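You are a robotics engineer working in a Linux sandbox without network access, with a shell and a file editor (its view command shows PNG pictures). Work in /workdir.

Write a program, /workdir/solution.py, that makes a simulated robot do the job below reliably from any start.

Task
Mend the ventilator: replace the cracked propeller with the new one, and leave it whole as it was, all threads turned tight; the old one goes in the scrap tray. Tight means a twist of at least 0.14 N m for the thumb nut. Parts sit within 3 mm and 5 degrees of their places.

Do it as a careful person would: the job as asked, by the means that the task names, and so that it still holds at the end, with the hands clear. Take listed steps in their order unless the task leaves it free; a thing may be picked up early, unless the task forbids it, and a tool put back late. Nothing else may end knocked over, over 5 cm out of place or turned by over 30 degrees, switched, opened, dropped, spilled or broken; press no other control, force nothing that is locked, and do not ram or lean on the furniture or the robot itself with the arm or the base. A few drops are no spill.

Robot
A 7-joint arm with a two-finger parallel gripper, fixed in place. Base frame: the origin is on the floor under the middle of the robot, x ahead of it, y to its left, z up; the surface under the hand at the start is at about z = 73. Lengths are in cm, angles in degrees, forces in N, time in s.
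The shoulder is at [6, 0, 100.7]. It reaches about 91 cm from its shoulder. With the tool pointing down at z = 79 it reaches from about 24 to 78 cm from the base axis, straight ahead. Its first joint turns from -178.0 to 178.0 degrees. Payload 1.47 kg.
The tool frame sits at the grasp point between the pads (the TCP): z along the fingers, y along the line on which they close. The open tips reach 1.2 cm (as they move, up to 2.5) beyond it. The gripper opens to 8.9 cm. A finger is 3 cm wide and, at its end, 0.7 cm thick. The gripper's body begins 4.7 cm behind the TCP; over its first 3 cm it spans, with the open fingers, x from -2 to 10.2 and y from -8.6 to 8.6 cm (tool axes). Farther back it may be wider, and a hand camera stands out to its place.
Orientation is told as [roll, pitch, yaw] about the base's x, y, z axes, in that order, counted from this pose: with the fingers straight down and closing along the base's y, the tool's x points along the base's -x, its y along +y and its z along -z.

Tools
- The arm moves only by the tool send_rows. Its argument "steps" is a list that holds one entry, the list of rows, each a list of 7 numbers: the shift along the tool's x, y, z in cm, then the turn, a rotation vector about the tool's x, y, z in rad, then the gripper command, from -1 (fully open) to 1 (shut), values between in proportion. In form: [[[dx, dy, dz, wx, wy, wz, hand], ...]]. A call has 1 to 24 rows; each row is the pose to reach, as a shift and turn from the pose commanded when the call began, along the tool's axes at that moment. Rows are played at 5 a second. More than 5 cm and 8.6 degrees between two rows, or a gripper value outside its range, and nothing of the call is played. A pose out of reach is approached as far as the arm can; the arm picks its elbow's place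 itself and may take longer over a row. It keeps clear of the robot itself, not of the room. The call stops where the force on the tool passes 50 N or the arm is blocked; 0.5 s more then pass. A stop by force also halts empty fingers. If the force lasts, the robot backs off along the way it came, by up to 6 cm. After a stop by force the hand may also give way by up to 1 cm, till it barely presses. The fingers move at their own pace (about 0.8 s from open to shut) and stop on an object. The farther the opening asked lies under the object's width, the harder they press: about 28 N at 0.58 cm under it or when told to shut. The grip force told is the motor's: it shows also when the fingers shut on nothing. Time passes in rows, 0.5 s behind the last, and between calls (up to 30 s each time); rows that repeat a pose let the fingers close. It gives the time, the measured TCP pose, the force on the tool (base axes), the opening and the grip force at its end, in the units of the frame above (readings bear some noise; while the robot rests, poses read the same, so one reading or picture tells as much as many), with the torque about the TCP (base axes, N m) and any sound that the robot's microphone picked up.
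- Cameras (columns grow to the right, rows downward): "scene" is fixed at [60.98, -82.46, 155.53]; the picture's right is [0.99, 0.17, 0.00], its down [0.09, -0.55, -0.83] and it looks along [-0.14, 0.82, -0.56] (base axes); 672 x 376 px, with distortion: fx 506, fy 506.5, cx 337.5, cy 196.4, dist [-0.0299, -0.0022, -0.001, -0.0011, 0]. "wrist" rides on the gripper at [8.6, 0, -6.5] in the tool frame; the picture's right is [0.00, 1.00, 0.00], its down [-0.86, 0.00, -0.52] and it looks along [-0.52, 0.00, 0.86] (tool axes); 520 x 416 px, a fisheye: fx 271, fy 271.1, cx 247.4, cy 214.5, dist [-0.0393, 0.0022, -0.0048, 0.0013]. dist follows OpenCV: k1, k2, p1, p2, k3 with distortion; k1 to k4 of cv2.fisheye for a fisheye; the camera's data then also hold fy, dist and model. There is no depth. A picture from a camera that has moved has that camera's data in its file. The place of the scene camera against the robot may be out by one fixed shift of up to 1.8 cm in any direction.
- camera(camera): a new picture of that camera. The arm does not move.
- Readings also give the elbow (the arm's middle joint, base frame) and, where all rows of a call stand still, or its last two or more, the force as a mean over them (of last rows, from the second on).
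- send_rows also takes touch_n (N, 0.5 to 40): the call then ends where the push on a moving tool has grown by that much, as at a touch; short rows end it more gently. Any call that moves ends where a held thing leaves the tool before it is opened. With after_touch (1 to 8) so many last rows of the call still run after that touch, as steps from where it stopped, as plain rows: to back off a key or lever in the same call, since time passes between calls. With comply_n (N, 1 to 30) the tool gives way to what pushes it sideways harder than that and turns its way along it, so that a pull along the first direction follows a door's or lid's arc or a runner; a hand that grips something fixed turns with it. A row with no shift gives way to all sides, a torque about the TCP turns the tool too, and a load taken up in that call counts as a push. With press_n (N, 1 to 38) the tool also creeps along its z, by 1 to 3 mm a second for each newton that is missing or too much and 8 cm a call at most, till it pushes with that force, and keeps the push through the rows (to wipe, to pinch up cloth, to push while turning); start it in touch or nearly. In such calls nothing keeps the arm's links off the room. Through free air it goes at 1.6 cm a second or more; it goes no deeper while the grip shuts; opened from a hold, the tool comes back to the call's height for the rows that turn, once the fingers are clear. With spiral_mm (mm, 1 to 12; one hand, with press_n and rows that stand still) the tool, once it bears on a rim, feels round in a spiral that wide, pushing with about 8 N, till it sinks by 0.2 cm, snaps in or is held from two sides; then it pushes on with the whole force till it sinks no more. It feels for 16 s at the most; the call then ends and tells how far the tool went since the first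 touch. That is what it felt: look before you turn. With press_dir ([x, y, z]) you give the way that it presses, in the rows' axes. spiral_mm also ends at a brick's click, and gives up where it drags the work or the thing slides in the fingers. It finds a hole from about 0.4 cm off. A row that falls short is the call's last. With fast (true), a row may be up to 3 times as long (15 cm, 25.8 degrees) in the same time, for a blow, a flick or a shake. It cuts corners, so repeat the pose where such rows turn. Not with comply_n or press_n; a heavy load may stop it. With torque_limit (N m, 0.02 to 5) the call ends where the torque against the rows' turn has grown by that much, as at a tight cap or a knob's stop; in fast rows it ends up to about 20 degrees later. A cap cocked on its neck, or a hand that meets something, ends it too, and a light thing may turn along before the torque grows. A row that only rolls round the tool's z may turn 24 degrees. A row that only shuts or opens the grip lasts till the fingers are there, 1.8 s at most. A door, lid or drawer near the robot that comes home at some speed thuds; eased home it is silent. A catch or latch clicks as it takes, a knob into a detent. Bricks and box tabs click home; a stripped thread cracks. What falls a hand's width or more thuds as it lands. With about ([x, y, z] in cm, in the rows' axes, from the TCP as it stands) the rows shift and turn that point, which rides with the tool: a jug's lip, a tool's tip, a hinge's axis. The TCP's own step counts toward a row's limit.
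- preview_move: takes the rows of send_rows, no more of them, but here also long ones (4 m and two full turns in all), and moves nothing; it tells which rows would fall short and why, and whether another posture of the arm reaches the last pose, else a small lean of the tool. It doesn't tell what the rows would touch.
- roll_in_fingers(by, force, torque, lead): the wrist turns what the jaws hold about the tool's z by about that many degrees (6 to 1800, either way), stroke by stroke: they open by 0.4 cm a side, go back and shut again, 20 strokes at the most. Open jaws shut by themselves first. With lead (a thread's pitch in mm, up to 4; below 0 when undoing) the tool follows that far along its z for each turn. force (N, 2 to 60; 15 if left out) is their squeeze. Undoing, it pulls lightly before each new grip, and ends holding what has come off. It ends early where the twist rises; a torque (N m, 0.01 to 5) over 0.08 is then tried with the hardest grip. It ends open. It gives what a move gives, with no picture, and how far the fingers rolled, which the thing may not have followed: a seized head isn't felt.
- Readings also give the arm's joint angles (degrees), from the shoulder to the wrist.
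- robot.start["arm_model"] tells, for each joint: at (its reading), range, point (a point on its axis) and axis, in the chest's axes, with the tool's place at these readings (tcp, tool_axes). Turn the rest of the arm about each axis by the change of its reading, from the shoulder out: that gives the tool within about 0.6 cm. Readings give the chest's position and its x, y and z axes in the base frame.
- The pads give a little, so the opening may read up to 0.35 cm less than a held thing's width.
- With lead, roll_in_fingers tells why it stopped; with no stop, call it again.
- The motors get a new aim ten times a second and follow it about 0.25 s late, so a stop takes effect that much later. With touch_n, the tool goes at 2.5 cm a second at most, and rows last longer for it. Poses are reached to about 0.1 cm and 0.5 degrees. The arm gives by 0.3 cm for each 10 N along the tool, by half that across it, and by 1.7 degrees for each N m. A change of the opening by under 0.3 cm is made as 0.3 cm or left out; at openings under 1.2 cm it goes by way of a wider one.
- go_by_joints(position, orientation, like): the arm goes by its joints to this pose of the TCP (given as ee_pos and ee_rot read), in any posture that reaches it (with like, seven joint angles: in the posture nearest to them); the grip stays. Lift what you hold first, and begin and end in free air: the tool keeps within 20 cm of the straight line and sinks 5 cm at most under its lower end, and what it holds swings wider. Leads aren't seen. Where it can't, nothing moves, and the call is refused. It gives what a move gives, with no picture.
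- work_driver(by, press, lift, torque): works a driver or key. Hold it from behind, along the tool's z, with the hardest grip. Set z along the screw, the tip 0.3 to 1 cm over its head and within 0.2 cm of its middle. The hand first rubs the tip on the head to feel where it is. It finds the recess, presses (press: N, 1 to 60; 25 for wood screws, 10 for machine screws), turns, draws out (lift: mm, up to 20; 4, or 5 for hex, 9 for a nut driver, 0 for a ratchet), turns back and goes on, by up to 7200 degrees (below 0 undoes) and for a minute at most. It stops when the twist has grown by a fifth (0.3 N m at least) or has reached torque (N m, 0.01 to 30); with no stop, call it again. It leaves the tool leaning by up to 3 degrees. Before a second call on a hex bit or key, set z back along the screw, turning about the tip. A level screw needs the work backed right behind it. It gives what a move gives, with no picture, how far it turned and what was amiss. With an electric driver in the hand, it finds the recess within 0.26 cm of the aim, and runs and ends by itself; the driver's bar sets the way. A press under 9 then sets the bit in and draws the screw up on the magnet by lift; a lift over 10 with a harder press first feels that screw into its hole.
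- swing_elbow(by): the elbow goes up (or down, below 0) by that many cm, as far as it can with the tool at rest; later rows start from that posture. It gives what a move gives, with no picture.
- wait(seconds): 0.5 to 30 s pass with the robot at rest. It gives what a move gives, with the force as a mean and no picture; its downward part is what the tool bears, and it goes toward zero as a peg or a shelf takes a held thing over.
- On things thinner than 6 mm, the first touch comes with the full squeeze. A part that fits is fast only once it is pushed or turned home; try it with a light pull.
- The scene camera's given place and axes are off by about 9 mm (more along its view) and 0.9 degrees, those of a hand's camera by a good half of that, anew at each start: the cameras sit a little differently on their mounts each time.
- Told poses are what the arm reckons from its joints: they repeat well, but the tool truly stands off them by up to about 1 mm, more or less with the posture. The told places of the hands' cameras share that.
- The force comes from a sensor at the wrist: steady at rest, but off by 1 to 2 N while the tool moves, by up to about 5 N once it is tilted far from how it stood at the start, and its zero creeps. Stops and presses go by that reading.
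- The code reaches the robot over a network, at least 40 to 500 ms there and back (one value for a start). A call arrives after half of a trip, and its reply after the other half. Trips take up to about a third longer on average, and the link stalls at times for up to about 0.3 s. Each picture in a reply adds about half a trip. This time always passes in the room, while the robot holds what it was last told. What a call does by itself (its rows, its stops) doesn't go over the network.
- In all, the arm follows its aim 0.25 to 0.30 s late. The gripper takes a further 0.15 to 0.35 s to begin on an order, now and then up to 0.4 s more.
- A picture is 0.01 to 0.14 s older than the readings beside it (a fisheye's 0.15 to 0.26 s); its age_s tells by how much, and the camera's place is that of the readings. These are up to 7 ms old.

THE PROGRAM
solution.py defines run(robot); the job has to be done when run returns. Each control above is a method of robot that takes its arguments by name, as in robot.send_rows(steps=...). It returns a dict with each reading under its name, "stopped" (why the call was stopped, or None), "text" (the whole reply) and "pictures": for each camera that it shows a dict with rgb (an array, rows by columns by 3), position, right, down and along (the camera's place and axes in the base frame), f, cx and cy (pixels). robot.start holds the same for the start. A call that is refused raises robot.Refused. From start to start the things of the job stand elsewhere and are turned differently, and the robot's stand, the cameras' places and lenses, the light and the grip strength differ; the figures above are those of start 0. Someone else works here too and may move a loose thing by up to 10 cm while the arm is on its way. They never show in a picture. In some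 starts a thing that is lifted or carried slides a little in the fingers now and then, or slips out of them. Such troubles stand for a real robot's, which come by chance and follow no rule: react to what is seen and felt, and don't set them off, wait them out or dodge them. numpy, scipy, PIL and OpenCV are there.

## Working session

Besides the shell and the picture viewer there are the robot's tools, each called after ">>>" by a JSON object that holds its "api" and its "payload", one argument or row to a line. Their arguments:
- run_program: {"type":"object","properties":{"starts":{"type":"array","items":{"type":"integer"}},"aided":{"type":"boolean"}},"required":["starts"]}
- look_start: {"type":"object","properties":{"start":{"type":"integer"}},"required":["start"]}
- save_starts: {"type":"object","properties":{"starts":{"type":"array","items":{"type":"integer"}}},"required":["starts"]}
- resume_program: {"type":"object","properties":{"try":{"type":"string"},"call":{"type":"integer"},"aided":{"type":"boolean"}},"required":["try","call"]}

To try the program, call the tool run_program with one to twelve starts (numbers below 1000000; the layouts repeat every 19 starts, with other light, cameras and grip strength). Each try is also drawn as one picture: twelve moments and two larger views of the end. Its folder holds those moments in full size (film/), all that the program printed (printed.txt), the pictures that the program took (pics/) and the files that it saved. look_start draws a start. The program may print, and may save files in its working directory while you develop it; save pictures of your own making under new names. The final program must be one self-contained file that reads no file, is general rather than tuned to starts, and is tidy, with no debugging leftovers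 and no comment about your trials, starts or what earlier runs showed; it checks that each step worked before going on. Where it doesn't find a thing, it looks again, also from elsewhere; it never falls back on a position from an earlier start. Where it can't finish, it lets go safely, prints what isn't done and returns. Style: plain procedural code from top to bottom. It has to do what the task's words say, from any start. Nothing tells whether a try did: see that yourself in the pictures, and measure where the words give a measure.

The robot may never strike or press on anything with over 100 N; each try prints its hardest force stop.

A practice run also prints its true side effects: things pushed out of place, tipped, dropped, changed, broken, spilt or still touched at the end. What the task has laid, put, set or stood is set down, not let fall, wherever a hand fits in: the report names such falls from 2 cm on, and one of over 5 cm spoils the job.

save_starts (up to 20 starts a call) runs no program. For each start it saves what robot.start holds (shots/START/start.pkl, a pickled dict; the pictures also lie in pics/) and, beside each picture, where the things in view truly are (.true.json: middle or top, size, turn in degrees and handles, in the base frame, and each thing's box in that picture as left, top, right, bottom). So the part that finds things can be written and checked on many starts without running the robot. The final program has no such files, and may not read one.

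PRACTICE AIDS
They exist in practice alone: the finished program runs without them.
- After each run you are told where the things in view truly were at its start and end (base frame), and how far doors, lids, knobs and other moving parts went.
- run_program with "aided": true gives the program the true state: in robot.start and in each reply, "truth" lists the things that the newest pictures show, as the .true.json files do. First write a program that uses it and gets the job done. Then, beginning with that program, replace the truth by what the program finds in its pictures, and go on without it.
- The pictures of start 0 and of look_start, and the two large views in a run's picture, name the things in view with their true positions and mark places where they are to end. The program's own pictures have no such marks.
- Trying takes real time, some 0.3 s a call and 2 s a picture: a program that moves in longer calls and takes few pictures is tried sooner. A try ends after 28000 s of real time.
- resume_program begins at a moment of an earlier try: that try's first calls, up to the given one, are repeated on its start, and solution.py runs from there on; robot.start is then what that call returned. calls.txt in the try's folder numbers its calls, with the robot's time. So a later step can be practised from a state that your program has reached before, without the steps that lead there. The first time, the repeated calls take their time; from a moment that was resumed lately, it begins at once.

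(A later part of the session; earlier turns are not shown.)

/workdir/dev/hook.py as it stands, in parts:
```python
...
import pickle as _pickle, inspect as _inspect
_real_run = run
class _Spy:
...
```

```bash
cd /workdir; sed -n '64,90p' runs/014_start7/trace.txt | cut -c1-330; echo; grep -n -B7 -A3 "take/grip.*g0\.\|take/grip.*g-0" runs/014_start3/trace.txt runs/014_start12/trace.txt | cut -c1-380
```

```text
64 look CAM ventilator [46.2, 33.2, 79.6] -46.0 0; new [55.4, 7.8, 74.6] -171.0 0; thumb [46.2, 33.2, 86.6] -50.0 0; wire [66.2, 20.7, 75.2] -67.0 0; cracked [46.2, 33.2, 83.4] -46.0 0; scrap [25.7, 47.9, 74.2] -23.0 0; ventilator [63.3, 57.1, 86.3] -37.0 0
65 t281.2  roll_in_fingers {'by': -720, 'force': 25, 'lead': -1.25} -> [46.23, 33.22, 88.71] [-0.5, 0.3, -85.9] F[0.24, 0.14, 0.02] T[-0.02, 0.04, 0.0] g4.46 j7=-46.3 fingers rolled: -720.0 | strokes: 6
66 t282.4 move  {'n': 2, 'd': [-0.02, -0.03, 0.0]} -> [46.22, 33.23, 88.71] [0.2, -0.1, -85.9] F[0.4, 0.0, 0.1] T[0.0, 0.06, 0.0] g4.46 j7=-45.7 
67 look CAM ventilator [46.2, 33.2, 79.6] -46.0 0; new [55.4, 7.8, 74.6] -171.0 0; thumb [46.2, 33.2, 86.8] -51.0 0; wire [66.2, 20.7, 75.2] -67.0 0; cracked [46.2, 33.2, 83.4] -46.0 0; ventilator [63.3, 57.1, 86.3] -37.0 0; scrap [25.7, 47.9, 74.2] -23.0 0
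68 t291.9  roll_in_fingers {'by': -720, 'force': 25, 'lead': -1.25} -> [46.21, 33.21, 89.29] [-0.1, 0.0, 54.2] F[0.4, 0.2, 0.0] T[-0.03, 0.05, -0.01] g2.95 j7=-175.6 fingers rolled: -140.0 | strokes: 2 | stopped: it has come off its thread and is still held
69 look CAM ventilator [46.2, 33.2, 79.6] -46.0 0; new [55.4, 7.8, 74.6] -171.0 0; thumb [46.2, 33.2, 87.4] 89.0 0; wire [66.2, 20.7, 75.2] -67.0 0; cracked [46.2, 33.2, 83.4] -46.0 0; ventilator [63.3, 57.1, 86.3] -37.0 0; scrap [25.7, 47.9, 74.2] -23.0 0
70 t293.9 move  {'n': 4, 'd': [0.0, -0.0, -1.5]} -> [46.16, 33.23, 90.79] [-0.1, 0.0, 54.2] F[0.2, 0.1, -0.1] T[-0.01, 0.03, -0.01] g2.95 j7=-175.6 
71 look CAM ventilator [46.2, 33.2, 79.6] -46.0 0; new [55.4, 7.8, 74.6] -171.0 0; thumb [46.2, 33.2, 88.9] 89.0 0; wire [66.2, 20.7, 75.2] -67.0 0; cracked [46.2, 33.2, 83.4] -46.0 0; ventilator [63.3, 57.1, 86.3] -37.0 0; scrap [25.7, 47.9, 74.2] -23.0 0
72 t295.6 rise/move  {'n': 3, 'd': [0.0, -0.01, -3.21]} -> [46.2, 33.22, 94.01] [-0.1, 0.0, 54.2] F[0.1, 0.0, -0.3] T[0.0, 0.01, -0.01] g2.95 j7=-175.2 
73 look CAM ventilator [46.2, 33.2, 79.6] -46.0 0; new [55.4, 7.8, 74.6] -171.0 0; thumb [46.2, 33.2, 92.1] 90.0 0; wire [66.2, 20.7, 75.2] -67.0 0; cracked [46.2, 33.2, 83.4] -46.0 0; ventilator [63.3, 57.1, 86.3] -37.0 0; scrap [25.7, 47.9, 74.2] -23.0 0
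74 t297.7 set_down/carry/move  {'n': 21, 'd': [15.38, -26.74, 0.05]} -> [48.05, 29.13, 93.99] [0.0, -0.2, 77.0] F[0.0, 0.2, 0.0] T[-0.02, 0.02, -0.01] g2.95 j7=-175.3 out of reach, approached as far as the arm can: row 4 (row 4: joint 7 at its end (1 is at the shoulder); short by 1.8 cm and 9.0 degrees)
75 t298.7 set_down/carry/move  {'n': 21, 'd': [24.48, -18.64, -0.09]} -> [48.02, 29.16, 93.95] [0.1, -0.2, 77.0] F[0.4, 0.0, -0.1] T[-0.01, 0.07, -0.01] g2.95 j7=-175.3 out of reach, approached as far as the arm can: row 1 (row 1: joint 7 at its end (1 is at the shoulder); short by 1.5 cm and 8.0 degrees)
76 t299.7 set_down/carry/move  {'n': 21, 'd': [24.5, -18.67, -0.16]} -> [48.02, 29.16, 93.95] [0.1, -0.2, 77.0] F[0.3, -0.1, -0.1] T[0.01, 0.05, -0.01] g2.95 j7=-175.3 out of reach, approached as far as the arm can: row 1 (row 1: joint 7 at its end (1 is at the shoulder); short by 1.5 cm and 8.0 degrees)
77 t300.7 set_down/carry/move  {'n': 21, 'd': [24.5, -18.67, -0.16]} -> [48.02, 29.16, 93.95] [0.1, -0.2, 77.0] F[0.4, 0.1, -0.1] T[-0.01, 0.06, -0.01] g2.95 j7=-175.3 out of reach, approached as far as the arm can: row 1 (row 1: joint 7 at its end (1 is at the shoulder); short by 1.5 cm and 8.0 degrees)
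78 t301.7 set_down/carry/move  {'n': 21, 'd': [24.5, -18.67, -0.16]} -> [48.02, 29.16, 93.95] [0.1, -0.2, 77.0] F[0.3, 0.0, -0.2] T[0.0, 0.05, 0.0] g2.95 j7=-175.3 out of reach, approached as far as the arm can: row 1 (row 1: joint 7 at its end (1 is at the shoulder); short by 1.5 cm and 8.0 degrees)
79 t302.7 set_down/carry/move  {'n': 21, 'd': [24.5, -18.67, -0.16]} -> [48.02, 29.16, 93.95] [0.1, -0.2, 77.0] F[0.4, 0.1, -0.1] T[-0.01, 0.06, 0.0] g2.95 j7=-175.3 out of reach, approached as far as the arm can: row 1 (row 1: joint 7 at its end (1 is at the shoulder); short by 1.5 cm and 8.0 degrees)
80 t303.8 set_down/carry/move  {'n': 21, 'd': [24.5, -18.67, -0.16]} -> [48.02, 29.16, 93.95] [0.1, -0.2, 77.0] F[0.4, 0.1, 0.0] T[-0.01, 0.06, 0.0] g2.95 j7=-175.3 out of reach, approached as far as the arm can: row 1 (row 1: joint 7 at its end (1 is at the shoulder); short by 1.5 cm and 8.0 degrees)
81 t304.8 set_down/carry/move  {'n': 21, 'd': [24.5, -18.67, -0.16]} -> [48.02, 29.16, 93.95] [0.1, -0.2, 77.0] F[0.4, 0.0, -0.2] T[0.01, 0.06, 0.0] g2.95 j7=-175.3 out of reach, approached as far as the arm can: row 1 (row 1: joint 7 at its end (1 is at the shoulder); short by 1.5 cm and 8.0 degrees)
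82 t305.8 set_down/carry/move  {'n': 21, 'd': [24.5, -18.67, -0.16]} -> [48.02, 29.16, 93.95] [0.1, -0.2, 77.0] F[0.4, 0.1, -0.2] T[-0.01, 0.06, 0.0] g2.95 j7=-175.3 out of reach, approached as far as the arm can: row 1 (row 1: joint 7 at its end (1 is at the shoulder); short by 1.5 cm and 8.0 degrees)
83 t306.8 set_down/carry/move  {'n': 21, 'd': [24.5, -18.67, -0.16]} -> [48.02, 29.16, 93.95] [0.1, -0.2, 77.0] F[0.4, 0.1, -0.1] T[-0.01, 0.06, 0.0] g2.95 j7=-175.3 out of reach, approached as far as the arm can: row 1 (row 1: joint 7 at its end (1 is at the shoulder); short by 1.5 cm and 8.0 degrees)
84 t307.8 set_down/carry/move  {'n': 21, 'd': [24.5, -18.67, -0.16]} -> [48.02, 29.16, 93.95] [0.1, -0.2, 77.0] F[0.3, 0.0, -0.3] T[-0.01, 0.05, 0.0] g2.95 j7=-175.3 out of reach, approached as far as the arm can: row 1 (row 1: joint 7 at its end (1 is at the shoulder); short by 1.5 cm and 8.0 degrees)
85 t308.8 set_down/carry/move  {'n': 21, 'd': [24.5, -18.67, -0.16]} -> [48.02, 29.16, 93.95] [0.1, -0.2, 77.0] F[0.4, 0.0, -0.2] T[0.0, 0.06, 0.0] g2.95 j7=-175.3 out of reach, approached as far as the arm can: row 1 (row 1: joint 7 at its end (1 is at the shoulder); short by 1.5 cm and 8.0 degrees)
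86 t309.8 set_down/carry/move  {'n': 21, 'd': [24.5, -18.67, -0.16]} -> [48.02, 29.16, 93.95] [0.1, -0.2, 77.0] F[0.3, 0.0, -0.2] T[0.0, 0.05, 0.0] g2.95 j7=-175.3 out of reach, approached as far as the arm can: row 1 (row 1: joint 7 at its end (1 is at the shoulder); short by 1.5 cm and 8.0 degrees)
87 t310.9 set_down/carry/move  {'n': 21, 'd': [24.5, -18.67, -0.16]} -> [48.02, 29.16, 93.95] [0.1, -0.2, 77.0] F[0.3, 0.0, -0.2] T[0.0, 0.05, 0.0] g2.95 j7=-175.3 out of reach, approached as far as the arm can: row 1 (row 1: joint 7 at its end (1 is at the shoulder); short by 1.5 cm and 8.0 degrees)
88 t311.9 set_down/carry/move  {'n': 21, 'd': [24.5, -18.67, -0.16]} -> [48.02, 29.16, 93.95] [0.1, -0.2, 77.0] F[0.4, 0.0, -0.2] T[0.0, 0.06, 0.0] g2.95 j7=-175.3 out of reach, approached as far as the arm can: row 1 (row 1: joint 7 at its end (1 is at the shoulder); short by 1.5 cm and 8.0 degrees)
89 t312.9 set_down/carry/move  {'n': 21, 'd': [24.5, -18.67, -0.16]} -> [48.02, 29.16, 93.95] [0.1, -0.2, 77.0] F[0.3, 0.0, -0.2] T[0.0, 0.05, 0.0] g2.95 j7=-175.3 out of reach, approached as far as the arm can: row 1 (row 1: joint 7 at its end (1 is at the shoulder); short by 1.5 cm and 8.0 degrees)
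90 t313.9 set_down/carry/move  {'n': 21, 'd': [24.5, -18.67, -0.16]} -> [48.02, 29.16, 93.95] [0.1, -0.2, 77.0] F[0.3, 0.0, -0.1] T[0.0, 0.05, 0.0] g2.95 j7=-175.3 out of reach, approached as far as the arm can: row 1 (row 1: joint 7 at its end (1 is at the shoulder); short by 1.5 cm and 8.0 degrees)

runs/014_start3/trace.txt-120-120 take/look CAM ventilator [53.8, 32.5, 79.6] -40.0 0; new [66.9, 12.0, 74.6] 20.0 0; thumb [42.0, 11.9, 74.0] -27.0 0; wire [67.8, -8.5, 75.2] -82.0 0; cracked [32.5, 49.3, 75.0] 6.0 0; seal [87.7, -5.6, 73.5] -135.0 0; strainer [95.5, -2.8, 74.0] -135.0 0; tea [94.0, -12.0, 76.2] -135.0 0; ventilator [72.6, 52.1, 86.3] -52.0 0
runs/014_start3/trace.txt-121-121 t338.4 take/move  {'n': 4, 'd': [-0.03, -0.02, 9.7]} -> [66.88, 11.94, 84.25] [0.1, 0.1, -104.4] F[0.0, -0.2, -0.1] T[0.02, 0.0, 0.0] g5.62 j7=-53.0 
runs/014_start3/trace.txt-122-122 take/look CAM ventilator [53.8, 32.5, 79.6] -40.0 0; new [66.9, 12.0, 74.6] 20.0 0; thumb [42.0, 11.9, 74.0] -27.0 0; wire [67.8, -8.5, 75.2] -82.0 0; cracked [32.5, 49.3, 75.0] 6.0 0; seal [87.7, -5.6, 73.5] -135.0 0; strainer [95.5, -2.8, 74.0] -135.0 0; tea [94.0, -12.0, 76.2] -135.0 0; ventilator [72.6, 52.1, 86.3] -52.0 0
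runs/014_start3/trace.txt-123-123 t339.9 take/move  {'n': 3, 'd': [0.06, -0.0, 4.17]} -> [66.9, 11.98, 80.13] [0.2, 0.1, -103.9] F[-0.3, -0.1, -0.2] T[0.02, -0.03, -0.01] g5.62 j7=-52.5 
runs/014_start3/trace.txt-124-124 take/look CAM ventilator [53.8, 32.5, 79.6] -40.0 0; new [58.1, 11.0, 74.6] 17.0 0; thumb [42.0, 11.9, 74.0] -27.0 0; wire [67.8, -8.5, 75.2] -82.0 0; cracked [32.5, 49.3, 75.0] 6.0 0; seal [87.7, -5.6, 73.5] -135.0 0; strainer [95.5, -2.8, 74.0] -135.0 0; tea [94.0, -12.0, 76.2] -135.0 0; ventilator [72.6, 52.1, 86.3] -52.0 0
runs/014_start3/trace.txt-125-125 t342.1 take/move  {'touch_n': 3, 'n': 7, 'd': [0.01, -0.01, 2.85]} -> [66.94, 11.99, 77.24] [-0.2, -0.5, -103.9] F[-0.2, 0.0, -0.1] T[0.0, -0.02, 0.0] g5.62 j7=-51.8 
runs/014_start3/trace.txt-126-126 take/look CAM ventilator [53.8, 32.5, 79.6] -40.0 0; new [58.1, 11.0, 74.6] 17.0 0; thumb [42.0, 11.9, 74.0] -27.0 0; wire [67.8, -8.5, 75.2] -82.0 0; cracked [32.5, 49.3, 75.0] 6.0 0; seal [87.7, -5.6, 73.5] -135.0 0; strainer [95.5, -2.8, 74.0] -135.0 0; tea [94.0, -12.0, 76.2] -135.0 0; ventilator [72.6, 52.1, 86.3] -52.0 0
runs/014_start3/trace.txt:127:127 t344.0 take/grip  {'n': 1, 'd': [0.0, 0.0, 0.0]} -> [66.94, 12.0, 77.26] [-0.2, -0.5, -103.9] F[-0.23, -0.01, -0.1] T[0.0, -0.04, 0.0] g0.0 j7=-51.8 
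runs/014_start3/trace.txt-128-128 take/look CAM ventilator [53.8, 32.5, 79.6] -40.0 0; new [58.1, 11.0, 74.6] 17.0 0; thumb [42.0, 11.9, 74.0] -27.0 0; wire [67.8, -8.5, 75.2] -82.0 0; cracked [32.5, 49.3, 75.0] 6.0 0; seal [87.7, -5.6, 73.5] -135.0 0; strainer [95.5, -2.8, 74.0] -135.0 0; tea [94.0, -12.0, 76.2] -135.0 0; ventilator [72.6, 52.1, 86.3] -52.0 0
runs/014_start3/trace.txt-129-129 t345.8 take/grip  {'n': 1, 'd': [0.0, 0.0, 0.0]} -> [66.94, 12.0, 77.26] [-0.2, -0.5, -103.9] F[-0.22, 0.01, -0.1] T[0.0, -0.03, 0.0] g5.59 j7=-51.8 
runs/014_start3/trace.txt-130-130 t348.1 take/rise/move  {'n': 8, 'd': [-0.15, -0.06, -16.74]} -> [66.85, 12.0, 94.03] [0.0, 0.1, -103.8] F[-0.2, -0.1, -0.1] T[0.01, -0.02, -0.01] g5.59 j7=-56.0 
--
runs/014_start12/trace.txt-198-198 t586.1 take/move  {'n': 4, 'd': [0.05, -0.03, 8.67]} -> [65.79, -6.53, 85.07] [0.2, -0.2, -96.5] F[0.6, 0.3, 0.3] T[-0.02, 0.08, 0.02] g6.44 j7=-88.4 
runs/014_start12/trace.txt-199-199 take/look CAM ventilator [44.2, 35.0, 79.6] -40.0 0; new [44.2, 34.9, 83.4] 48.0 0; thumb [44.2, 35.0, 86.1] 45.0 0; wire [65.8, -6.6, 75.2] -88.0 0; cracked [25.6, 52.1, 75.0] 13.0 0; seal [80.6, 1.4, 73.5] -135.0 0; tea [87.0, -4.9, 76.2] -135.0 0; strainer [88.4, 4.3, 74.0] -135.0 0; tea [94.8, -11.3, 80.4] -135.0 0
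runs/014_start12/trace.txt-200-200 t587.7 take/move  {'n': 3, 'd': [-0.05, 0.0, 4.07]} -> [65.85, -6.61, 81.07] [0.1, 0.2, -96.5] F[0.3, 0.3, 0.2] T[-0.04, 0.04, 0.02] g6.44 j7=-88.6 
runs/014_start12/trace.txt-201-201 t588.8 take/move  {'n': 2, 'd': [0.0, -0.05, 0.07]} -> [65.83, -6.59, 81.04] [-0.3, -0.2, -96.0] F[0.2, 0.1, 0.1] T[0.0, 0.03, 0.02] g6.44 j7=-88.7 
runs/014_start12/trace.txt-202-202 take/look CAM ventilator [44.2, 35.0, 79.6] -40.0 0; new [44.2, 34.9, 83.4] 48.0 0; thumb [44.2, 35.0, 86.1] 45.0 0; wire [70.8, -10.5, 75.2] -88.0 0; cracked [25.6, 52.1, 75.0] 13.0 0; seal [80.6, 1.4, 73.5] -135.0 0; tea [87.0, -4.9, 76.2] -135.0 0; tea [94.8, -11.3, 80.4] -135.0 0
runs/014_start12/trace.txt-203-203 t591.2 take/move  {'touch_n': 3, 'n': 7, 'd': [-0.0, -0.01, 2.84]} -> [65.78, -6.59, 78.21] [0.0, 0.2, -96.5] F[0.4, 0.3, 0.3] T[-0.02, 0.05, 0.01] g6.44 j7=-88.4 
runs/014_start12/trace.txt-204-204 take/look CAM ventilator [44.2, 35.0, 79.6] -40.0 0; new [44.2, 34.9, 83.4] 48.0 0; thumb [44.2, 35.0, 86.1] 45.0 0; wire [70.8, -10.5, 75.2] -88.0 0; cracked [25.6, 52.1, 75.0] 13.0 0; seal [80.6, 1.4, 73.5] -135.0 0; tea [87.0, -4.9, 76.2] -135.0 0; tea [94.8, -11.3, 80.4] -135.0 0
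runs/014_start12/trace.txt:205:205 t593.4 take/grip  {'n': 1, 'd': [0.0, 0.0, 0.0]} -> [65.79, -6.58, 78.23] [0.0, 0.2, -96.5] F[0.38, 0.26, 0.27] T[-0.02, 0.05, 0.02] g0.0 j7=-88.4 
runs/014_start12/trace.txt-206-206 take/look CAM ventilator [44.2, 35.0, 79.6] -40.0 0; new [44.2, 34.9, 83.4] 48.0 0; thumb [44.2, 35.0, 86.1] 45.0 0; wire [70.8, -10.5, 75.2] -88.0 0; cracked [25.6, 52.1, 75.0] 13.0 0; seal [80.6, 1.4, 73.5] -135.0 0; tea [87.0, -4.9, 76.2] -135.0 0; tea [94.8, -11.3, 80.4] -135.0 0
runs/014_start12/trace.txt-207-207 t595.4 take/grip  {'n': 1, 'd': [0.0, 0.0, 0.0]} -> [65.79, -6.57, 78.23] [0.0, 0.2, -96.5] F[0.37, 0.27, 0.3] T[-0.03, 0.05, 0.02] g6.44 j7=-88.4 
runs/014_start12/trace.txt-208-208 t597.7 take/rise/move  {'n': 8, 'd': [0.06, 0.0, -15.77]} -> [65.75, -6.59, 94.01] [0.0, 0.2, -96.5] F[0.3, 0.3, 0.2] T[-0.03, 0.05, 0.01] g6.44 j7=-88.8 
```

```bash
cd /workdir; grep -v CAM runs/014_start17/trace.txt | sed -n '12,200p' | sed 's/the force on the tool changed by as much as was asked.*/TOUCH/; s/_real_run//' | cut -c1-215 | grep -v "take/rise\|set_down/rise" | head -130
```

```text
22 t31.9 take/move  {'n': 2, 'd': [0.02, -0.01, 2.24]} -> [52.26, 51.27, 93.22] [0.0, 0.3, -42.2] F[0.0, 0.0, 0.0] T[0.0, 0.01, 0.0] g6.48 j7=-90.9 
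23 t33.0 take/move  {'n': 2, 'd': [-0.01, 0.05, -0.08]} -> [52.34, 51.31, 93.32] [-0.1, -0.2, -42.2] F[0.0, 0.0, 0.0] T[-0.01, 0.01, -0.01] g6.48 j7=-90.7 
25 t35.5 take/move  {'touch_n': 3, 'n': 7, 'd': [0.03, -0.03, 2.82]} -> [52.3, 51.29, 90.47] [-0.1, -0.2, -42.2] F[0.0, -0.2, 0.0] T[0.03, 0.01, 0.0] g6.48 j7=-90.7 
27 t37.9 take/grip  {'n': 1, 'd': [0.0, 0.0, 0.0]} -> [52.25, 51.34, 90.5] [0.0, 0.2, -42.0] F[0.02, 1.32, 0.08] T[-0.18, 0.19, 0.02] g4.32 j7=-91.0 
29 t39.1 take  {'n': 1, 'd': [0.0, 0.0, -0.15]} -> [52.25, 51.34, 90.5] [0.0, 0.2, -42.0] F[0.1, 3.4, -0.8] T[0.21, -0.1, -0.07] g4.32 j7=-91.1 
30 t40.1 take  {'n': 1, 'd': [0.0, 0.0, -0.15]} -> [52.25, 51.34, 90.5] [0.0, 0.2, -42.0] F[1.0, 4.6, -3.5] T[0.13, -0.01, 0.0] g4.32 j7=-91.1 
31 t41.1 take  {'n': 1, 'd': [0.0, 0.0, -0.15]} -> [52.25, 51.34, 90.5] [0.0, 0.3, -42.0] F[0.9, 4.5, -4.1] T[0.1, 0.01, 0.02] g4.32 j7=-91.1 
32 t42.1 take  {'n': 1, 'd': [0.0, 0.0, -0.15]} -> [52.25, 51.34, 90.5] [0.0, 0.3, -41.9] F[0.2, 3.5, -5.8] T[0.22, -0.11, 0.02] g4.32 j7=-91.1 
33 t43.2 take  {'n': 1, 'd': [0.0, 0.0, -0.15]} -> [52.25, 51.35, 90.53] [0.0, 0.3, -41.9] F[1.1, 4.2, -7.0] T[0.27, -0.08, 0.04] g4.32 j7=-91.1 
34 t45.0 take  {'n': 1, 'd': [0.0, 0.0, -0.15]} -> [52.37, 51.39, 91.53] [0.0, 0.2, -42.0] F[0.1, -0.4, -1.0] T[0.06, 0.02, 0.0] g4.32 j7=-91.0 heard: pop
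36 t47.7 take/move  {'n': 4, 'd': [0.01, 0.0, -1.5]} -> [52.27, 51.39, 92.92] [0.0, 0.2, -42.0] F[-0.3, -0.1, -0.8] T[0.02, -0.04, 0.0] g4.32 j7=-90.9 
38 t49.1 take/move  {'n': 2, 'd': [0.0, -1.23, -1.08]} -> [51.51, 50.39, 94.02] [-0.1, -0.3, -42.0] F[-0.1, -0.1, -0.8] T[0.02, -0.01, 0.0] g4.32 j7=-90.8 
40 t52.0 set_down/carry/move  {'n': 9, 'd': [-15.93, -16.06, 0.13]} -> [52.5, 27.82, 93.96] [0.3, -0.1, -54.4] F[-0.2, -0.2, -0.8] T[0.03, -0.03, 0.0] g4.32 j7=-96.7 
42 t54.2 set_down/move  {'n': 6, 'd': [-0.05, -0.0, 13.76]} -> [52.57, 27.76, 80.13] [0.0, -0.1, -54.4] F[0.0, -0.2, -0.8] T[0.04, -0.01, -0.01] g4.32 j7=-99.4 
44 t57.8 set_down/move  {'touch_n': 2, 'n': 14, 'd': [0.02, 0.05, 2.53]} -> [52.61, 27.85, 78.2] [0.0, 0.0, -53.8] F[-0.1, -0.2, -0.2] T[0.06, -0.1, -0.03] g4.32 j7=-100.1 stopped in row 13: TOUCH
46 t59.5 set_down/grip  {'n': 1, 'd': [0.0, 0.0, 0.0]} -> [52.6, 27.86, 78.19] [0.0, -0.1, -53.8] F[-0.12, -0.13, 0.01] T[0.03, 0.0, -0.01] g6.53 j7=-100.0 
48 t61.6 set_down/move  {'n': 5, 'd': [-0.01, 0.0, -7.0]} -> [52.67, 27.85, 85.19] [-0.3, 0.5, -54.3] F[0.1, -0.2, -0.4] T[0.04, 0.02, 0.0] g6.53 j7=-98.6 
52 t65.5 grip  {'n': 1, 'd': [0.0, 0.0, 0.0]} -> [52.55, 27.83, 93.98] [0.1, -0.1, -54.3] F[-0.02, -0.21, -0.32] T[0.03, 0.02, -0.01] g4.79 j7=-96.7 
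53 t67.7 move  {'n': 7, 'd': [19.21, 13.49, -0.03]} -> [52.32, 51.32, 93.92] [-0.3, -0.1, -41.8] F[0.0, 0.0, -0.3] T[0.01, 0.0, -0.01] g4.79 j7=-91.0 
55 t72.9 move  {'n': 21, 'd': [0.0, -0.02, -0.06]} -> [52.31, 51.29, 94.01] [0.0, 0.1, 158.0] F[-0.2, -0.2, 0.1] T[0.03, -0.02, -0.01] g4.79 j7=63.0 
56 t75.2 move  {'n': 8, 'd': [-0.01, -0.01, 0.01]} -> [52.28, 51.34, 93.98] [-0.1, -0.1, 107.7] F[-0.1, -0.3, 0.0] T[0.06, -0.01, 0.0] g4.79 j7=111.9 
58 t76.9 move  {'n': 2, 'd': [0.05, -0.0, 2.98]} -> [52.29, 51.27, 91.06] [-0.2, -0.1, 108.3] F[-0.1, 0.0, 0.3] T[0.01, -0.02, 0.0] g4.79 j7=110.3 
60 t79.5 move  {'touch_n': 3, 'n': 8, 'd': [-0.02, -0.01, 3.11]} -> [52.33, 51.31, 87.97] [-0.1, 0.0, 107.8] F[-0.1, -0.3, 0.3] T[0.04, -0.01, 0.0] g4.79 j7=110.1 
62 t143.1  roll_in_fingers {'by': -720, 'force': 25, 'lead': -1.25} -> [52.26, 51.33, 88.16] [0.0, -0.3, -72.7] F[0.05, -0.08, 0.11] T[0.01, 0.02, -0.01] g4.44 j7=-55.4 fingers rolled: -720.0 | strokes: 6
63 t144.2 move  {'n': 2, 'd': [-0.04, 0.03, 0.0]} -> [52.26, 51.33, 88.16] [0.0, -0.3, -72.7] F[0.2, -0.2, 0.2] T[0.03, 0.03, -0.01] g4.44 j7=-55.4 
65 t211.1  roll_in_fingers {'by': -720, 'force': 25, 'lead': -1.25} -> [52.28, 51.31, 88.49] [-0.1, -0.1, -73.1] F[0.03, -0.13, 0.07] T[0.03, 0.01, -0.01] g4.44 j7=-54.0 fingers rolled: -720.0 | strokes: 6
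66 t212.2 move  {'n': 2, 'd': [-0.02, 0.02, -0.0]} -> [52.28, 51.31, 88.49] [-0.1, -0.1, -73.1] F[0.1, -0.1, 0.1] T[0.01, 0.03, -0.01] g4.44 j7=-54.0 
68 t277.4  roll_in_fingers {'by': -720, 'force': 25, 'lead': -1.25} -> [52.29, 51.34, 89.23] [-0.1, -0.1, -72.9] F[0.1, -0.2, -0.3] T[0.03, 0.02, -0.01] g2.92 j7=-54.1 fingers rolled: -720.0 | strokes: 6 | stopped: 
70 t279.6 move  {'n': 5, 'd': [-0.0, -0.0, -1.5]} -> [52.3, 51.32, 90.74] [-0.1, -0.1, -72.9] F[-0.2, -0.1, -0.5] T[0.03, -0.02, -0.01] g2.92 j7=-54.3 
72 t281.3 rise/move  {'n': 3, 'd': [-0.62, -1.04, -3.26]} -> [51.44, 50.39, 93.96] [-0.1, -0.1, -72.9] F[0.1, 0.0, -0.3] T[0.01, 0.03, -0.01] g2.92 j7=-54.2 
74 t285.2 set_down/carry/move  {'n': 14, 'd': [-37.52, 1.6, 0.02]} -> [64.12, 15.04, 93.83] [0.2, 0.3, -75.4] F[0.0, -0.2, -0.2] T[0.04, 0.01, -0.01] g2.92 j7=-86.7 
76 t287.6 set_down/move  {'n': 7, 'd': [-0.09, -0.18, 15.83]} -> [63.96, 15.0, 78.08] [0.1, 0.2, -75.3] F[0.1, -0.2, -0.5] T[0.04, 0.03, -0.01] g2.92 j7=-84.6 
78 t291.3 set_down/move  {'touch_n': 2, 'n': 15, 'd': [-0.02, 0.03, 2.68]} -> [64.03, 15.04, 75.96] [-0.2, -0.3, -75.8] F[-0.2, 0.1, 0.5] T[0.03, 0.0, 0.0] g2.92 j7=-83.4 stopped in row 13: TOUCH
80 t293.1 set_down/grip  {'n': 1, 'd': [0.0, 0.0, 0.0]} -> [64.04, 15.03, 75.96] [-0.2, -0.3, -75.8] F[-0.11, -0.18, -0.03] T[0.04, -0.01, -0.01] g4.85 j7=-83.4 
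82 t295.2 set_down/move  {'n': 5, 'd': [-0.04, -0.02, -7.0]} -> [63.94, 14.98, 82.98] [-0.1, 0.1, -75.3] F[0.2, -0.3, -0.2] T[0.06, 0.04, -0.01] g4.85 j7=-85.1 
86 t302.0 move  {'n': 16, 'd': [51.76, -28.37, 0.07]} -> [23.34, 57.86, 93.76] [-0.3, -0.1, -16.7] F[0.0, -0.2, -0.2] T[0.04, 0.01, 0.0] g4.85 j7=-78.0 
88 t303.7 take/grip  {'n': 1, 'd': [0.0, 0.0, 0.0]} -> [23.37, 57.84, 93.76] [-0.2, -0.1, -16.7] F[-0.03, -0.25, -0.18] T[0.04, 0.02, -0.01] g5.64 j7=-78.0 
89 t306.4 take/move  {'n': 9, 'd': [-29.08, 0.98, -0.19]} -> [51.58, 50.35, 94.08] [0.1, 0.1, -65.2] F[-0.1, -0.2, 0.0] T[0.03, 0.0, 0.0] g5.64 j7=-60.4 
91 t308.0 take/move  {'n': 2, 'd': [0.56, 1.05, 3.0]} -> [52.25, 51.37, 91.09] [0.1, 0.1, -65.1] F[0.2, -0.2, 0.2] T[0.04, 0.04, -0.01] g5.64 j7=-60.5 
93 t309.5 take/move  {'n': 2, 'd': [-0.09, 0.01, 2.21]} -> [52.29, 51.3, 88.88] [0.0, 0.1, -64.6] F[-0.2, -0.1, -0.5] T[0.01, -0.02, -0.01] g5.64 j7=-60.6 
95 t311.9 take/move  {'touch_n': 3, 'n': 7, 'd': [-0.01, 0.01, 2.8]} -> [52.35, 51.26, 86.07] [0.0, 0.1, -65.1] F[0.0, -0.1, -0.1] T[0.02, 0.02, 0.0] g5.64 j7=-59.8 
97 t313.8 take/grip  {'n': 1, 'd': [0.0, 0.0, 0.0]} -> [52.34, 51.25, 86.08] [0.0, -0.1, -65.2] F[-0.4, -0.78, 0.11] T[0.02, 0.03, 0.0] g4.08 j7=-59.6 
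99 t317.1 take/move  {'n': 11, 'd': [-0.01, 0.0, -4.8]} -> [52.32, 51.28, 90.89] [0.0, -0.1, -65.2] F[0.0, 0.0, -0.7] T[0.02, 0.01, -0.01] g4.08 j7=-60.5 
101 t318.8 take/move  {'n': 3, 'd': [-0.47, -1.09, -3.11]} -> [51.51, 50.42, 94.02] [0.0, -0.2, -64.7] F[0.0, 0.0, -0.8] T[0.01, 0.01, -0.01] g4.08 j7=-60.9 
103 t322.1 set_down/carry/move  {'n': 11, 'd': [18.78, -22.22, -0.05]} -> [23.44, 57.88, 94.05] [0.0, 0.1, -16.7] F[0.1, -0.2, -0.7] T[0.03, 0.02, -0.01] g4.08 j7=-78.3 
105 t324.3 set_down/move  {'n': 6, 'd': [0.02, 0.01, 14.37]} -> [23.34, 57.94, 79.67] [0.0, 0.1, -16.8] F[0.0, -0.1, -0.7] T[0.02, 0.02, -0.01] g4.08 j7=-74.0 
107 t327.9 set_down/move  {'touch_n': 2, 'n': 14, 'd': [-0.07, -0.02, 2.59]} -> [23.45, 57.98, 77.68] [0.0, 0.1, -16.8] F[0.0, -0.3, 0.0] T[0.08, -0.01, 0.0] g4.08 j7=-73.4 stopped in row 12: TOUCH
109 t329.5 set_down/grip  {'n': 1, 'd': [0.0, 0.0, 0.0]} -> [23.45, 57.98, 77.68] [0.0, 0.1, -16.8] F[-0.01, -0.29, -0.03] T[0.09, 0.01, -0.01] g5.59 j7=-73.4 
111 t331.6 set_down/move  {'n': 5, 'd': [0.01, -0.0, -7.0]} -> [23.42, 57.91, 84.72] [0.0, 0.1, -16.8] F[0.2, 0.1, 0.0] T[-0.01, 0.04, 0.0] g5.59 j7=-75.6 
115 t336.5 move  {'n': 9, 'd': [-29.62, 2.0, -0.08]} -> [52.31, 51.35, 94.16] [0.3, -0.2, -64.8] F[-0.2, 0.2, -0.4] T[-0.03, -0.01, 0.0] g5.59 j7=-61.6 
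117 t337.8 take/grip  {'n': 1, 'd': [0.0, 0.0, 0.0]} -> [52.32, 51.35, 94.16] [0.3, -0.2, -64.7] F[0.11, 0.08, -0.33] T[-0.01, 0.03, 0.0] g5.59 j7=-61.6 
118 t341.0 take/move  {'n': 12, 'd': [-25.17, 4.08, 0.27]} -> [66.73, 30.24, 93.92] [-0.1, 0.0, -153.7] F[0.1, -0.2, -0.2] T[0.03, 0.03, 0.0] g5.59 j7=2.0 
120 t343.0 take/move  {'n': 4, 'd': [2.12, -0.06, 9.64]} -> [68.57, 31.27, 84.3] [0.0, 0.1, -153.6] F[-0.1, 0.0, -0.3] T[0.01, 0.0, -0.01] g5.59 j7=2.1 
122 t344.8 take/move  {'n': 3, 'd': [6.83, 0.01, 2.03]} -> [74.7, 34.29, 82.27] [0.0, 14.9, -153.1] F[0.0, 0.1, -0.1] T[-0.01, -0.01, -0.01] g5.59 j7=1.8 
124 t346.4 take/move  {'n': 2, 'd': [-0.56, -0.01, 2.12]} -> [74.65, 34.32, 79.98] [0.0, 14.9, -153.6] F[0.0, 0.2, -0.1] T[-0.03, 0.0, -0.02] g5.59 j7=2.4 
125 t347.5 take/move  {'n': 2, 'd': [0.06, 0.04, -0.09]} -> [74.75, 34.36, 80.14] [0.0, 15.0, -153.6] F[0.1, 0.0, -0.1] T[0.0, 0.02, -0.01] g5.59 j7=2.4 
126 t348.7 take/move  {'n': 2, 'd': [-0.08, 0.03, 0.04]} -> [74.7, 34.24, 80.15] [0.0, 15.0, -153.6] F[0.0, 0.0, -0.1] T[0.01, 0.01, -0.01] g5.59 j7=2.4 
127 t349.9 take/move  {'n': 2, 'd': [0.01, -0.05, 0.07]} -> [74.65, 34.34, 80.02] [0.0, 14.9, -153.1] F[0.2, 0.0, -0.1] T[0.01, 0.03, 0.0] g5.59 j7=1.9 
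129 t352.4 take/move  {'touch_n': 3, 'n': 7, 'd': [-0.68, 0.06, 2.65]} -> [74.73, 34.29, 77.31] [0.0, 15.0, -153.6] F[0.1, 0.1, -0.2] T[0.0, 0.02, -0.01] g5.59 j7=2.4 
131 t354.8 take/grip  {'n': 1, 'd': [0.0, 0.0, 0.0]} -> [74.77, 34.32, 77.45] [-0.2, 15.2, -153.6] F[0.14, -0.11, 1.16] T[0.03, 0.07, 0.0] g4.0 j7=2.4 
133 t356.7 take/move  {'n': 4, 'd': [0.39, -0.01, -1.45]} -> [74.72, 34.31, 78.76] [-0.1, 15.1, -153.6] F[0.2, -0.1, -0.9] T[0.02, 0.02, 0.0] g4.0 j7=2.4 
135 t359.7 take/move  {'n': 10, 'd': [-4.62, -0.01, -17.03]} -> [66.77, 30.38, 94.04] [0.4, 15.0, -153.5] F[0.1, -0.1, -0.7] T[0.02, 0.02, 0.0] g4.0 j7=3.0 
137 t361.2 set_down/carry/move  {'n': 2, 'd': [-0.63, 0.04, -0.13]} -> [66.2, 30.05, 94.01] [-0.1, 15.0, -153.6] F[0.4, 0.1, -0.8] T[0.01, 0.06, 0.0] g4.0 j7=2.6 
139 t363.5 set_down/move  {'n': 6, 'd': [-3.8, 0.02, 14.23]} -> [66.14, 30.06, 79.24] [-0.1, 14.9, -153.1] F[0.0, -0.2, -0.9] T[0.03, 0.0, 0.0] g4.0 j7=3.4 
141 t365.1 set_down/move  {'touch_n': 2, 'n': 14, 'd': [-0.6, 0.03, 2.49]} -> [66.15, 30.06, 79.18] [-0.1, 14.9, -153.1] F[0.1, 0.0, -0.6] T[0.01, 0.02, 0.0] g4.0 j7=3.4 stopped in row 3: TOUCH
143 t366.8 set_down/grip  {'n': 1, 'd': [0.0, 0.0, 0.0]} -> [66.16, 30.06, 79.2] [-0.1, 14.9, -153.1] F[0.19, -0.01, -0.49] T[0.02, 0.02, 0.0] g5.64 j7=3.4 
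145 t368.9 set_down/move  {'n': 5, 'd': [1.8, -0.01, -6.76]} -> [66.21, 30.07, 86.24] [-0.1, 14.9, -153.6] F[0.2, -0.3, -0.3] T[0.05, 0.03, 0.0] g5.64 j7=3.3 
149 t372.2 take/grip  {'n': 1, 'd': [0.0, 0.0, 0.0]} -> [66.18, 30.07, 93.96] [0.4, 0.1, -153.6] F[0.12, -0.09, -0.11] T[0.01, 0.05, 0.0] g5.64 j7=2.2 
150 t376.2 take/move  {'n': 16, 'd': [0.64, -0.06, -0.04]} -> [66.77, 30.43, 94.04] [0.3, 0.2, -38.0] F[0.4, -0.2, -0.2] T[0.02, 0.07, 0.0] g5.64 j7=-108.2 
152 t378.2 take/move  {'n': 4, 'd': [-0.28, 0.49, 9.46]} -> [67.22, 30.67, 84.54] [-0.2, -0.1, -38.0] F[-0.2, 0.0, -0.3] T[0.01, -0.02, -0.01] g5.64 j7=-106.7 
154 t379.8 take/move  {'n': 3, 'd': [-0.04, 0.09, 4.16]} -> [67.31, 30.7, 80.4] [-0.3, -0.1, -38.1] F[0.0, 0.0, -0.1] T[0.01, 0.01, -0.01] g5.64 j7=-106.1 
156 t382.3 take/move  {'touch_n': 3, 'n': 7, 'd': [0.01, 0.01, 2.82]} -> [67.33, 30.68, 77.52] [0.3, 0.2, -38.0] F[0.1, 0.0, -0.2] T[0.02, 0.03, 0.0] g5.64 j7=-106.0 
158 t384.7 take/grip  {'n': 1, 'd': [0.0, 0.0, 0.0]} -> [67.29, 30.68, 77.66] [0.4, 0.2, -38.0] F[0.33, 0.16, 0.2] T[-0.02, 0.03, -0.01] g4.05 j7=-106.0 
160 t386.8 take/move  {'n': 5, 'd': [0.01, 0.01, -1.5]} -> [67.3, 30.69, 79.06] [-0.3, 0.0, -38.0] F[0.1, 0.0, -0.7] T[0.01, 0.02, 0.0] g4.05 j7=-106.1 
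162 t389.7 take/move  {'n': 9, 'd': [0.27, -0.65, -14.94]} -> [66.71, 30.46, 94.08] [-0.2, -0.2, -37.9] F[-0.1, -0.1, -0.2] T[0.01, -0.01, -0.01] g4.05 j7=-108.3 
164 t392.7 carry/move  {'n': 10, 'd': [24.17, 7.59, -0.03]} -> [52.32, 51.28, 94.07] [0.1, 0.2, -65.0] F[0.1, 0.0, -0.8] T[0.01, 0.03, -0.01] g4.05 j7=-61.6 
166 t394.4 aim/move  {'n': 3, 'd': [0.53, 0.03, 2.47]} -> [52.14, 51.83, 91.56] [0.1, 0.2, -65.0] F[0.1, -0.1, -0.9] T[0.02, 0.03, -0.01] g4.05 j7=-60.8 
167 t395.6 aim/move  {'n': 2, 'd': [-0.04, -0.04, -0.04]} -> [52.1, 51.69, 91.56] [0.1, 0.2, -65.0] F[0.0, -0.1, -0.6] T[0.02, 0.01, -0.01] g4.05 j7=-60.7 
168 t396.7 aim/move  {'n': 2, 'd': [0.07, 0.06, -0.04]} -> [52.14, 51.84, 91.64] [0.2, -0.3, -65.0] F[0.0, -0.1, -0.6] T[0.02, 0.02, -0.01] g4.05 j7=-60.7 
169 t397.9 aim/move  {'n': 2, 'd': [-0.05, -0.04, 0.04]} -> [52.18, 51.75, 91.63] [-0.4, 0.1, -65.0] F[0.2, 0.0, -0.5] T[0.01, 0.04, -0.01] g4.05 j7=-61.1 
171 t399.5 aim/move  {'n': 2, 'd': [0.04, -0.09, 0.03]} -> [52.02, 51.79, 91.61] [0.2, -0.3, -65.0] F[0.1, 0.0, -0.6] T[0.0, 0.02, -0.01] g4.05 j7=-60.6 
172 t400.8 aim/move  {'n': 2, 'd': [-0.06, 0.04, 0.01]} -> [52.1, 51.68, 91.56] [0.1, 0.2, -65.0] F[0.3, 0.1, -0.6] T[0.0, 0.06, -0.01] g4.05 j7=-60.7 
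173 t401.9 aim/move  {'n': 2, 'd': [0.07, 0.01, -0.04]} -> [52.04, 51.79, 91.59] [0.1, 0.2, -65.0] F[0.3, 0.1, -0.7] T[0.0, 0.05, -0.01] g4.05 j7=-60.7 
175 t407.9 move  {'touch_n': 3, 'n': 24, 'd': [-0.02, -0.01, 5.5]} -> [52.09, 51.82, 86.33] [-0.4, 0.1, -65.0] F[0.2, 0.2, 0.5] T[-0.02, 0.02, -0.01] g3.96 j7=-60.0 stopped in row 24: TOUCH
177 t425.6 still  {'press_n': 8, 'spiral_mm': 4, 'n': 5, 'd': [0.0, 0.0, 0.0]} -> [51.88, 51.83, 86.3] [-0.4, 0.1, -64.7] F[-0.33, -0.28, 6.83] T[0.08, 0.0, -0.04] g3.88 j7=-60.1 the tool went since the first touch:
179 t427.4 still  {'press_n': 1, 'comply_n': 2, 'n': 4, 'd': [0.0, 0.0, 0.0]} -> [51.83, 51.83, 86.27] [-0.5, -0.4, -65.2] F[-3.86, 5.04, 2.03] T[0.04, 0.03, -0.01] g3.88 j7=-59.5 
180 t428.8 grip  {'n': 1, 'd': [0.0, 0.0, 0.0]} -> [52.07, 51.6, 86.2] [-0.4, -0.9, -65.7] F[-0.5, 0.27, 0.22] T[0.02, 0.03, -0.01] g5.59 j7=-59.1 
182 t431.0 rise/move  {'n': 5, 'd': [-0.63, -1.2, -7.78]} -> [51.24, 50.59, 93.96] [0.1, 0.2, -65.6] F[0.2, -0.3, -0.5] T[0.05, 0.04, -0.01] g5.59 j7=-59.9 
184 t432.7 take/grip  {'n': 1, 'd': [0.0, 0.0, 0.0]} -> [51.23, 50.59, 93.97] [0.1, 0.2, -65.6] F[0.22, -0.11, -0.23] T[0.02, 0.03, -0.01] g4.79 j7=-59.9 
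185 t435.7 take/move  {'n': 11, 'd': [-37.73, -2.98, -0.17]} -> [64.19, 15.05, 93.99] [0.1, 0.0, -75.3] F[0.2, -0.1, -0.2] T[0.02, 0.04, -0.01] g4.79 j7=-85.5 
187 t437.5 take/move  {'n': 4, 'd': [-0.03, -0.12, 11.04]} -> [63.98, 15.01, 82.96] [-0.2, 0.0, -75.7] F[0.1, -0.2, -0.1] T[0.04, 0.02, 0.0] g4.79 j7=-83.5 
189 t439.2 take/move  {'n': 3, 'd': [-0.04, 0.13, 4.21]} -> [64.17, 15.0, 78.74] [-0.1, 0.0, -75.7] F[0.0, -0.1, -0.2] T[0.01, 0.02, -0.01] g4.79 j7=-82.8 
191 t441.7 take/move  {'touch_n': 3, 'n': 7, 'd': [0.02, -0.06, 2.79]} -> [64.13, 15.08, 76.0] [0.3, 0.1, -75.2] F[0.2, 0.0, 0.0] T[0.02, 0.04, -0.01] g4.79 j7=-82.7 
193 t443.6 take/grip  {'n': 1, 'd': [0.0, 0.0, 0.0]} -> [64.13, 15.07, 75.96] [0.3, 0.1, -75.2] F[0.1, -0.14, -0.07] T[0.04, 0.03, -0.01] g2.96 j7=-82.7 
195 t445.5 take/move  {'n': 4, 'd': [0.0, 0.01, -1.5]} -> [64.07, 15.03, 77.45] [-0.1, 0.0, -75.8] F[0.2, -0.3, -0.4] T[0.05, 0.05, -0.01] g2.96 j7=-82.4 
197 t448.5 take/move  {'n': 10, 'd': [-0.0, -0.03, -16.55]} -> [64.12, 15.07, 94.06] [0.0, 0.0, -75.2] F[0.2, -0.2, -0.7] T[0.05, 0.04, -0.01] g2.96 j7=-85.3 
199 t452.4 carry/move  {'n': 14, 'd': [38.12, -2.46, 0.06]} -> [52.03, 51.33, 93.79] [0.0, -0.1, 18.0] F[0.1, 0.1, -0.8] T[0.01, 0.04, -0.01] g2.96 j7=-141.1 
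201 t454.1 aim/move  {'n': 3, 'd': [0.04, -0.02, 3.19]} -> [52.07, 51.23, 90.73] [0.0, 0.0, 17.9] F[0.0, -0.1, -0.4] T[0.03, 0.02, -0.01] g2.96 j7=-139.9 
202 t455.3 aim/move  {'n': 2, 'd': [0.05, 0.09, 0.13]} -> [52.0, 51.31, 90.57] [0.0, 0.0, 17.9] F[0.2, 0.0, -0.4] T[0.02, 0.04, 0.0] g2.96 j7=-139.8 
204 t456.8 aim/move  {'n': 2, 'd': [0.0, -0.01, -0.03]} -> [52.0, 51.31, 90.59] [0.0, 0.0, 17.9] F[0.0, -0.2, -0.4] T[0.04, 0.02, 0.0] g2.96 j7=-139.8 
206 t460.0 move  {'touch_n': 2, 'n': 17, 'd': [0.0, 0.0, 3.09]} -> [52.02, 51.32, 88.74] [0.0, 0.0, 17.9] F[0.1, -0.4, 0.1] T[0.07, 0.01, -0.03] g2.96 j7=-139.3 stopped in row 11: TOUCH
208 t462.1 still  {'press_n': 5, 'n': 5, 'd': [0.0, 0.0, 0.0]} -> [52.02, 51.31, 88.74] [0.1, 0.0, 17.8] F[-1.39, -1.9, 4.33] T[0.02, 0.08, -0.04] g2.92 j7=-139.2 
210 t505.8  roll_in_fingers {'by': 720, 'force': 25, 'lead': 1.25, 'torque': 0.25} -> [52.04, 51.32, 88.55] [0.0, -0.3, -161.9] F[0.25, -0.05, -0.17] T[0.02, 0.04, -0.01] g4.44 j7=31.8 fingers rolled: 720.0 | stroke
211 t506.9 move  {'n': 2, 'd': [-0.04, -0.0, 0.0]} -> [52.04, 51.32, 88.55] [0.0, -0.3, -161.9] F[0.3, 0.0, -0.2] T[0.02, 0.07, -0.01] g4.44 j7=31.8 
213 t560.8  roll_in_fingers {'by': 720, 'force': 25, 'lead': 1.25, 'torque': 0.25} -> [52.02, 51.32, 88.38] [0.3, -0.8, -162.4] F[0.13, -0.06, -0.33] T[0.06, 0.06, -0.01] g4.44 j7=32.5 fingers rolled: 720.0 | stroke
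214 t562.0 move  {'n': 2, 'd': [-0.02, 0.0, 0.0]} -> [51.99, 51.32, 88.4] [0.1, 0.2, -162.4] F[0.3, 0.0, -0.2] T[0.02, 0.06, -0.01] g4.44 j7=32.7 
216 t622.7  roll_in_fingers {'by': 720, 'force': 25, 'lead': 1.25, 'torque': 0.25} -> [52.05, 51.34, 88.18] [0.2, 0.1, -163.5] F[0.36, -0.01, -0.08] T[0.04, 0.07, -0.01] g4.44 j7=33.9 fingers rolled: 673.0 | strokes
217 t623.8 move  {'n': 2, 'd': [-0.06, 0.01, -0.0]} -> [51.99, 51.28, 88.22] [0.2, 0.2, -163.5] F[0.3, -0.2, -0.1] T[0.03, 0.05, -0.01] g4.44 j7=33.9 
219 t625.3 move  {'n': 2, 'd': [0.0, 0.0, 0.0]} -> [51.98, 51.27, 88.18] [-0.3, 0.0, -163.5] F[0.4, -0.1, -0.1] T[0.01, 0.07, -0.01] g4.44 j7=33.7 
220 t626.9 grip  {'n': 1, 'd': [0.0, 0.0, 0.0]} -> [51.98, 51.28, 88.19] [-0.2, 0.0, -163.5] F[0.4, 0.34, -0.1] T[0.0, 0.05, -0.01] g2.96 j7=33.7 
221 t628.0   {'n': 2, 'd': [0.0, 0.0, 0.0]} -> [51.98, 51.28, 88.19] [-0.2, 0.0, -163.7] F[0.3, 0.2, 0.2] T[-0.01, 0.06, 0.19] g2.96 j7=33.9 
222 t629.2   {'n': 2, 'd': [0.0, 0.0, 0.0]} -> [51.97, 51.28, 88.19] [-0.2, 0.1, -164.4] F[0.2, 0.0, 0.2] T[-0.01, 0.05, 0.19] g2.96 j7=34.5 
223 t630.3   {'n': 2, 'd': [0.0, 0.0, 0.0]} -> [51.98, 51.28, 88.19] [-0.3, 0.1, -164.8] F[0.6, -0.3, -0.1] T[0.01, 0.08, 0.36] g2.96 j7=34.9 
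224 t631.8 grip  {'n': 1, 'd': [0.0, 0.0, 0.0]} -> [51.98, 51.28, 88.2] [-0.2, -0.1, -165.5] F[0.47, -0.12, -0.01] T[0.03, 0.07, -0.01] g4.76 j7=35.5 
225 t633.4 rise/move  {'n': 4, 'd': [-0.81, 0.51, -5.8]} -> [51.35, 50.59, 94.0] [-0.3, -0.1, -165.5] F[0.4, -0.1, 0.0] T[0.02, 0.07, -0.01] g4.76 j7=35.4 
226 t637.5 move  {'n': 17, 'd': [1.1, -0.45, 0.0]} -> [52.33, 51.36, 93.97] [-0.3, -0.1, -42.1] F[0.4, -0.1, -0.1] T[0.02, 0.06, -0.01] g4.76 j7=-83.9 
228 t639.2 take/grip  {'n': 1, 'd': [0.0, 0.0, 0.0]} -> [52.33, 51.34, 93.97] [-0.3, -0.1, -42.2] F[0.32, -0.14, -0.04] T[0.03, 0.05, -0.01] g6.44 j7=-83.9 
229 t641.4 take/move  {'n': 7, 'd': [-15.94, -17.32, 0.09]} -> [52.5, 27.72, 94.0] [0.2, -0.1, -54.1] F[0.3, -0.2, -0.2] T[0.03, 0.06, -0.01] g6.44 j7=-89.9 
231 t643.4 take/move  {'n': 4, 'd': [0.08, 0.02, 8.8]} -> [52.54, 27.83, 85.19] [-0.1, -0.1, -54.1] F[0.3, -0.3, 0.1] T[0.05, 0.06, -0.01] g6.44 j7=-87.2 
233 t645.0 take/move  {'n': 3, 'd': [0.01, -0.04, 4.19]} -> [52.47, 27.83, 81.02] [-0.1, -0.1, -54.1] F[0.5, -0.1, 0.0] T[0.01, 0.09, -0.01] g6.44 j7=-85.6 
235 t647.4 take/move  {'touch_n': 3, 'n': 7, 'd': [-0.04, 0.01, 2.82]} -> [52.5, 27.81, 78.26] [0.4, 0.4, -54.2] F[0.4, 0.0, -0.1] T[0.01, 0.06, -0.01] g6.44 j7=-84.9 
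237 t649.8 take/grip  {'n': 1, 'd': [0.0, 0.0, 0.0]} -> [52.5, 27.77, 78.25] [0.4, 0.4, -54.2] F[0.41, -0.15, 0.21] T[0.02, -0.01, -0.02] g4.32 j7=-84.9 
239 t651.9 take/move  {'n': 5, 'd': [0.01, 0.01, -1.5]} -> [52.52, 27.83, 79.73] [-0.2, -0.1, -54.2] F[0.3, -0.1, -1.0] T[0.02, 0.05, -0.02] g4.32 j7=-85.0 
241 t654.8 take/move  {'n': 9, 'd': [-0.02, -0.05, -14.27]} -> [52.5, 27.83, 94.01] [-0.2, -0.1, -54.2] F[0.2, -0.1, -1.0] T[0.02, 0.05, -0.01] g4.32 j7=-89.5 
243 t657.8 carry/move  {'n': 9, 'd': [19.27, 13.4, -0.07]} -> [52.12, 51.35, 94.05] [0.3, -0.1, -42.2] F[0.2, -0.1, -1.1] T[0.02, 0.03, -0.01] g4.32 j7=-82.9 
245 t659.2 aim/move  {'n': 2, 'd': [-0.02, -0.06, 1.55]} -> [52.16, 51.25, 92.41] [-0.2, 0.1, -42.2] F[0.1, -0.2, -1.0] T[0.04, 0.02, -0.01] g4.32 j7=-82.7 
246 t660.4 aim/move  {'n': 2, 'd': [0.08, -0.0, -0.09]} -> [52.12, 51.26, 92.53] [-0.1, 0.1, -42.2] F[0.3, -0.1, -0.9] T[0.02, 0.06, -0.01] g4.32 j7=-82.7 
248 t661.9 aim/move  {'n': 2, 'd': [0.04, 0.02, 0.03]} -> [52.08, 51.34, 92.5] [0.3, 0.0, -41.7] F[0.6, -0.3, -0.9] T[0.04, 0.09, -0.02] g4.32 j7=-82.8 
250 t665.4 move  {'touch_n': 3, 'n': 16, 'd': [0.0, -0.02, 3.0]} -> [52.05, 51.33, 90.72] [0.3, 0.0, -42.2] F[0.0, -0.6, 0.1] T[0.06, 0.07, -0.01] g4.32 j7=-81.9 stopped in row 12: TOUCH
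252 t668.0 still  {'press_n': 10, 'comply_n': 3, 'n': 8, 'd': [0.0, 0.0, 0.0]} -> [52.06, 51.35, 90.71] [0.3, -0.2, -42.2] F[-1.35, -2.55, 7.65] T[0.07, 0.1, -0.01] g4.32 j7=-81.8 
```

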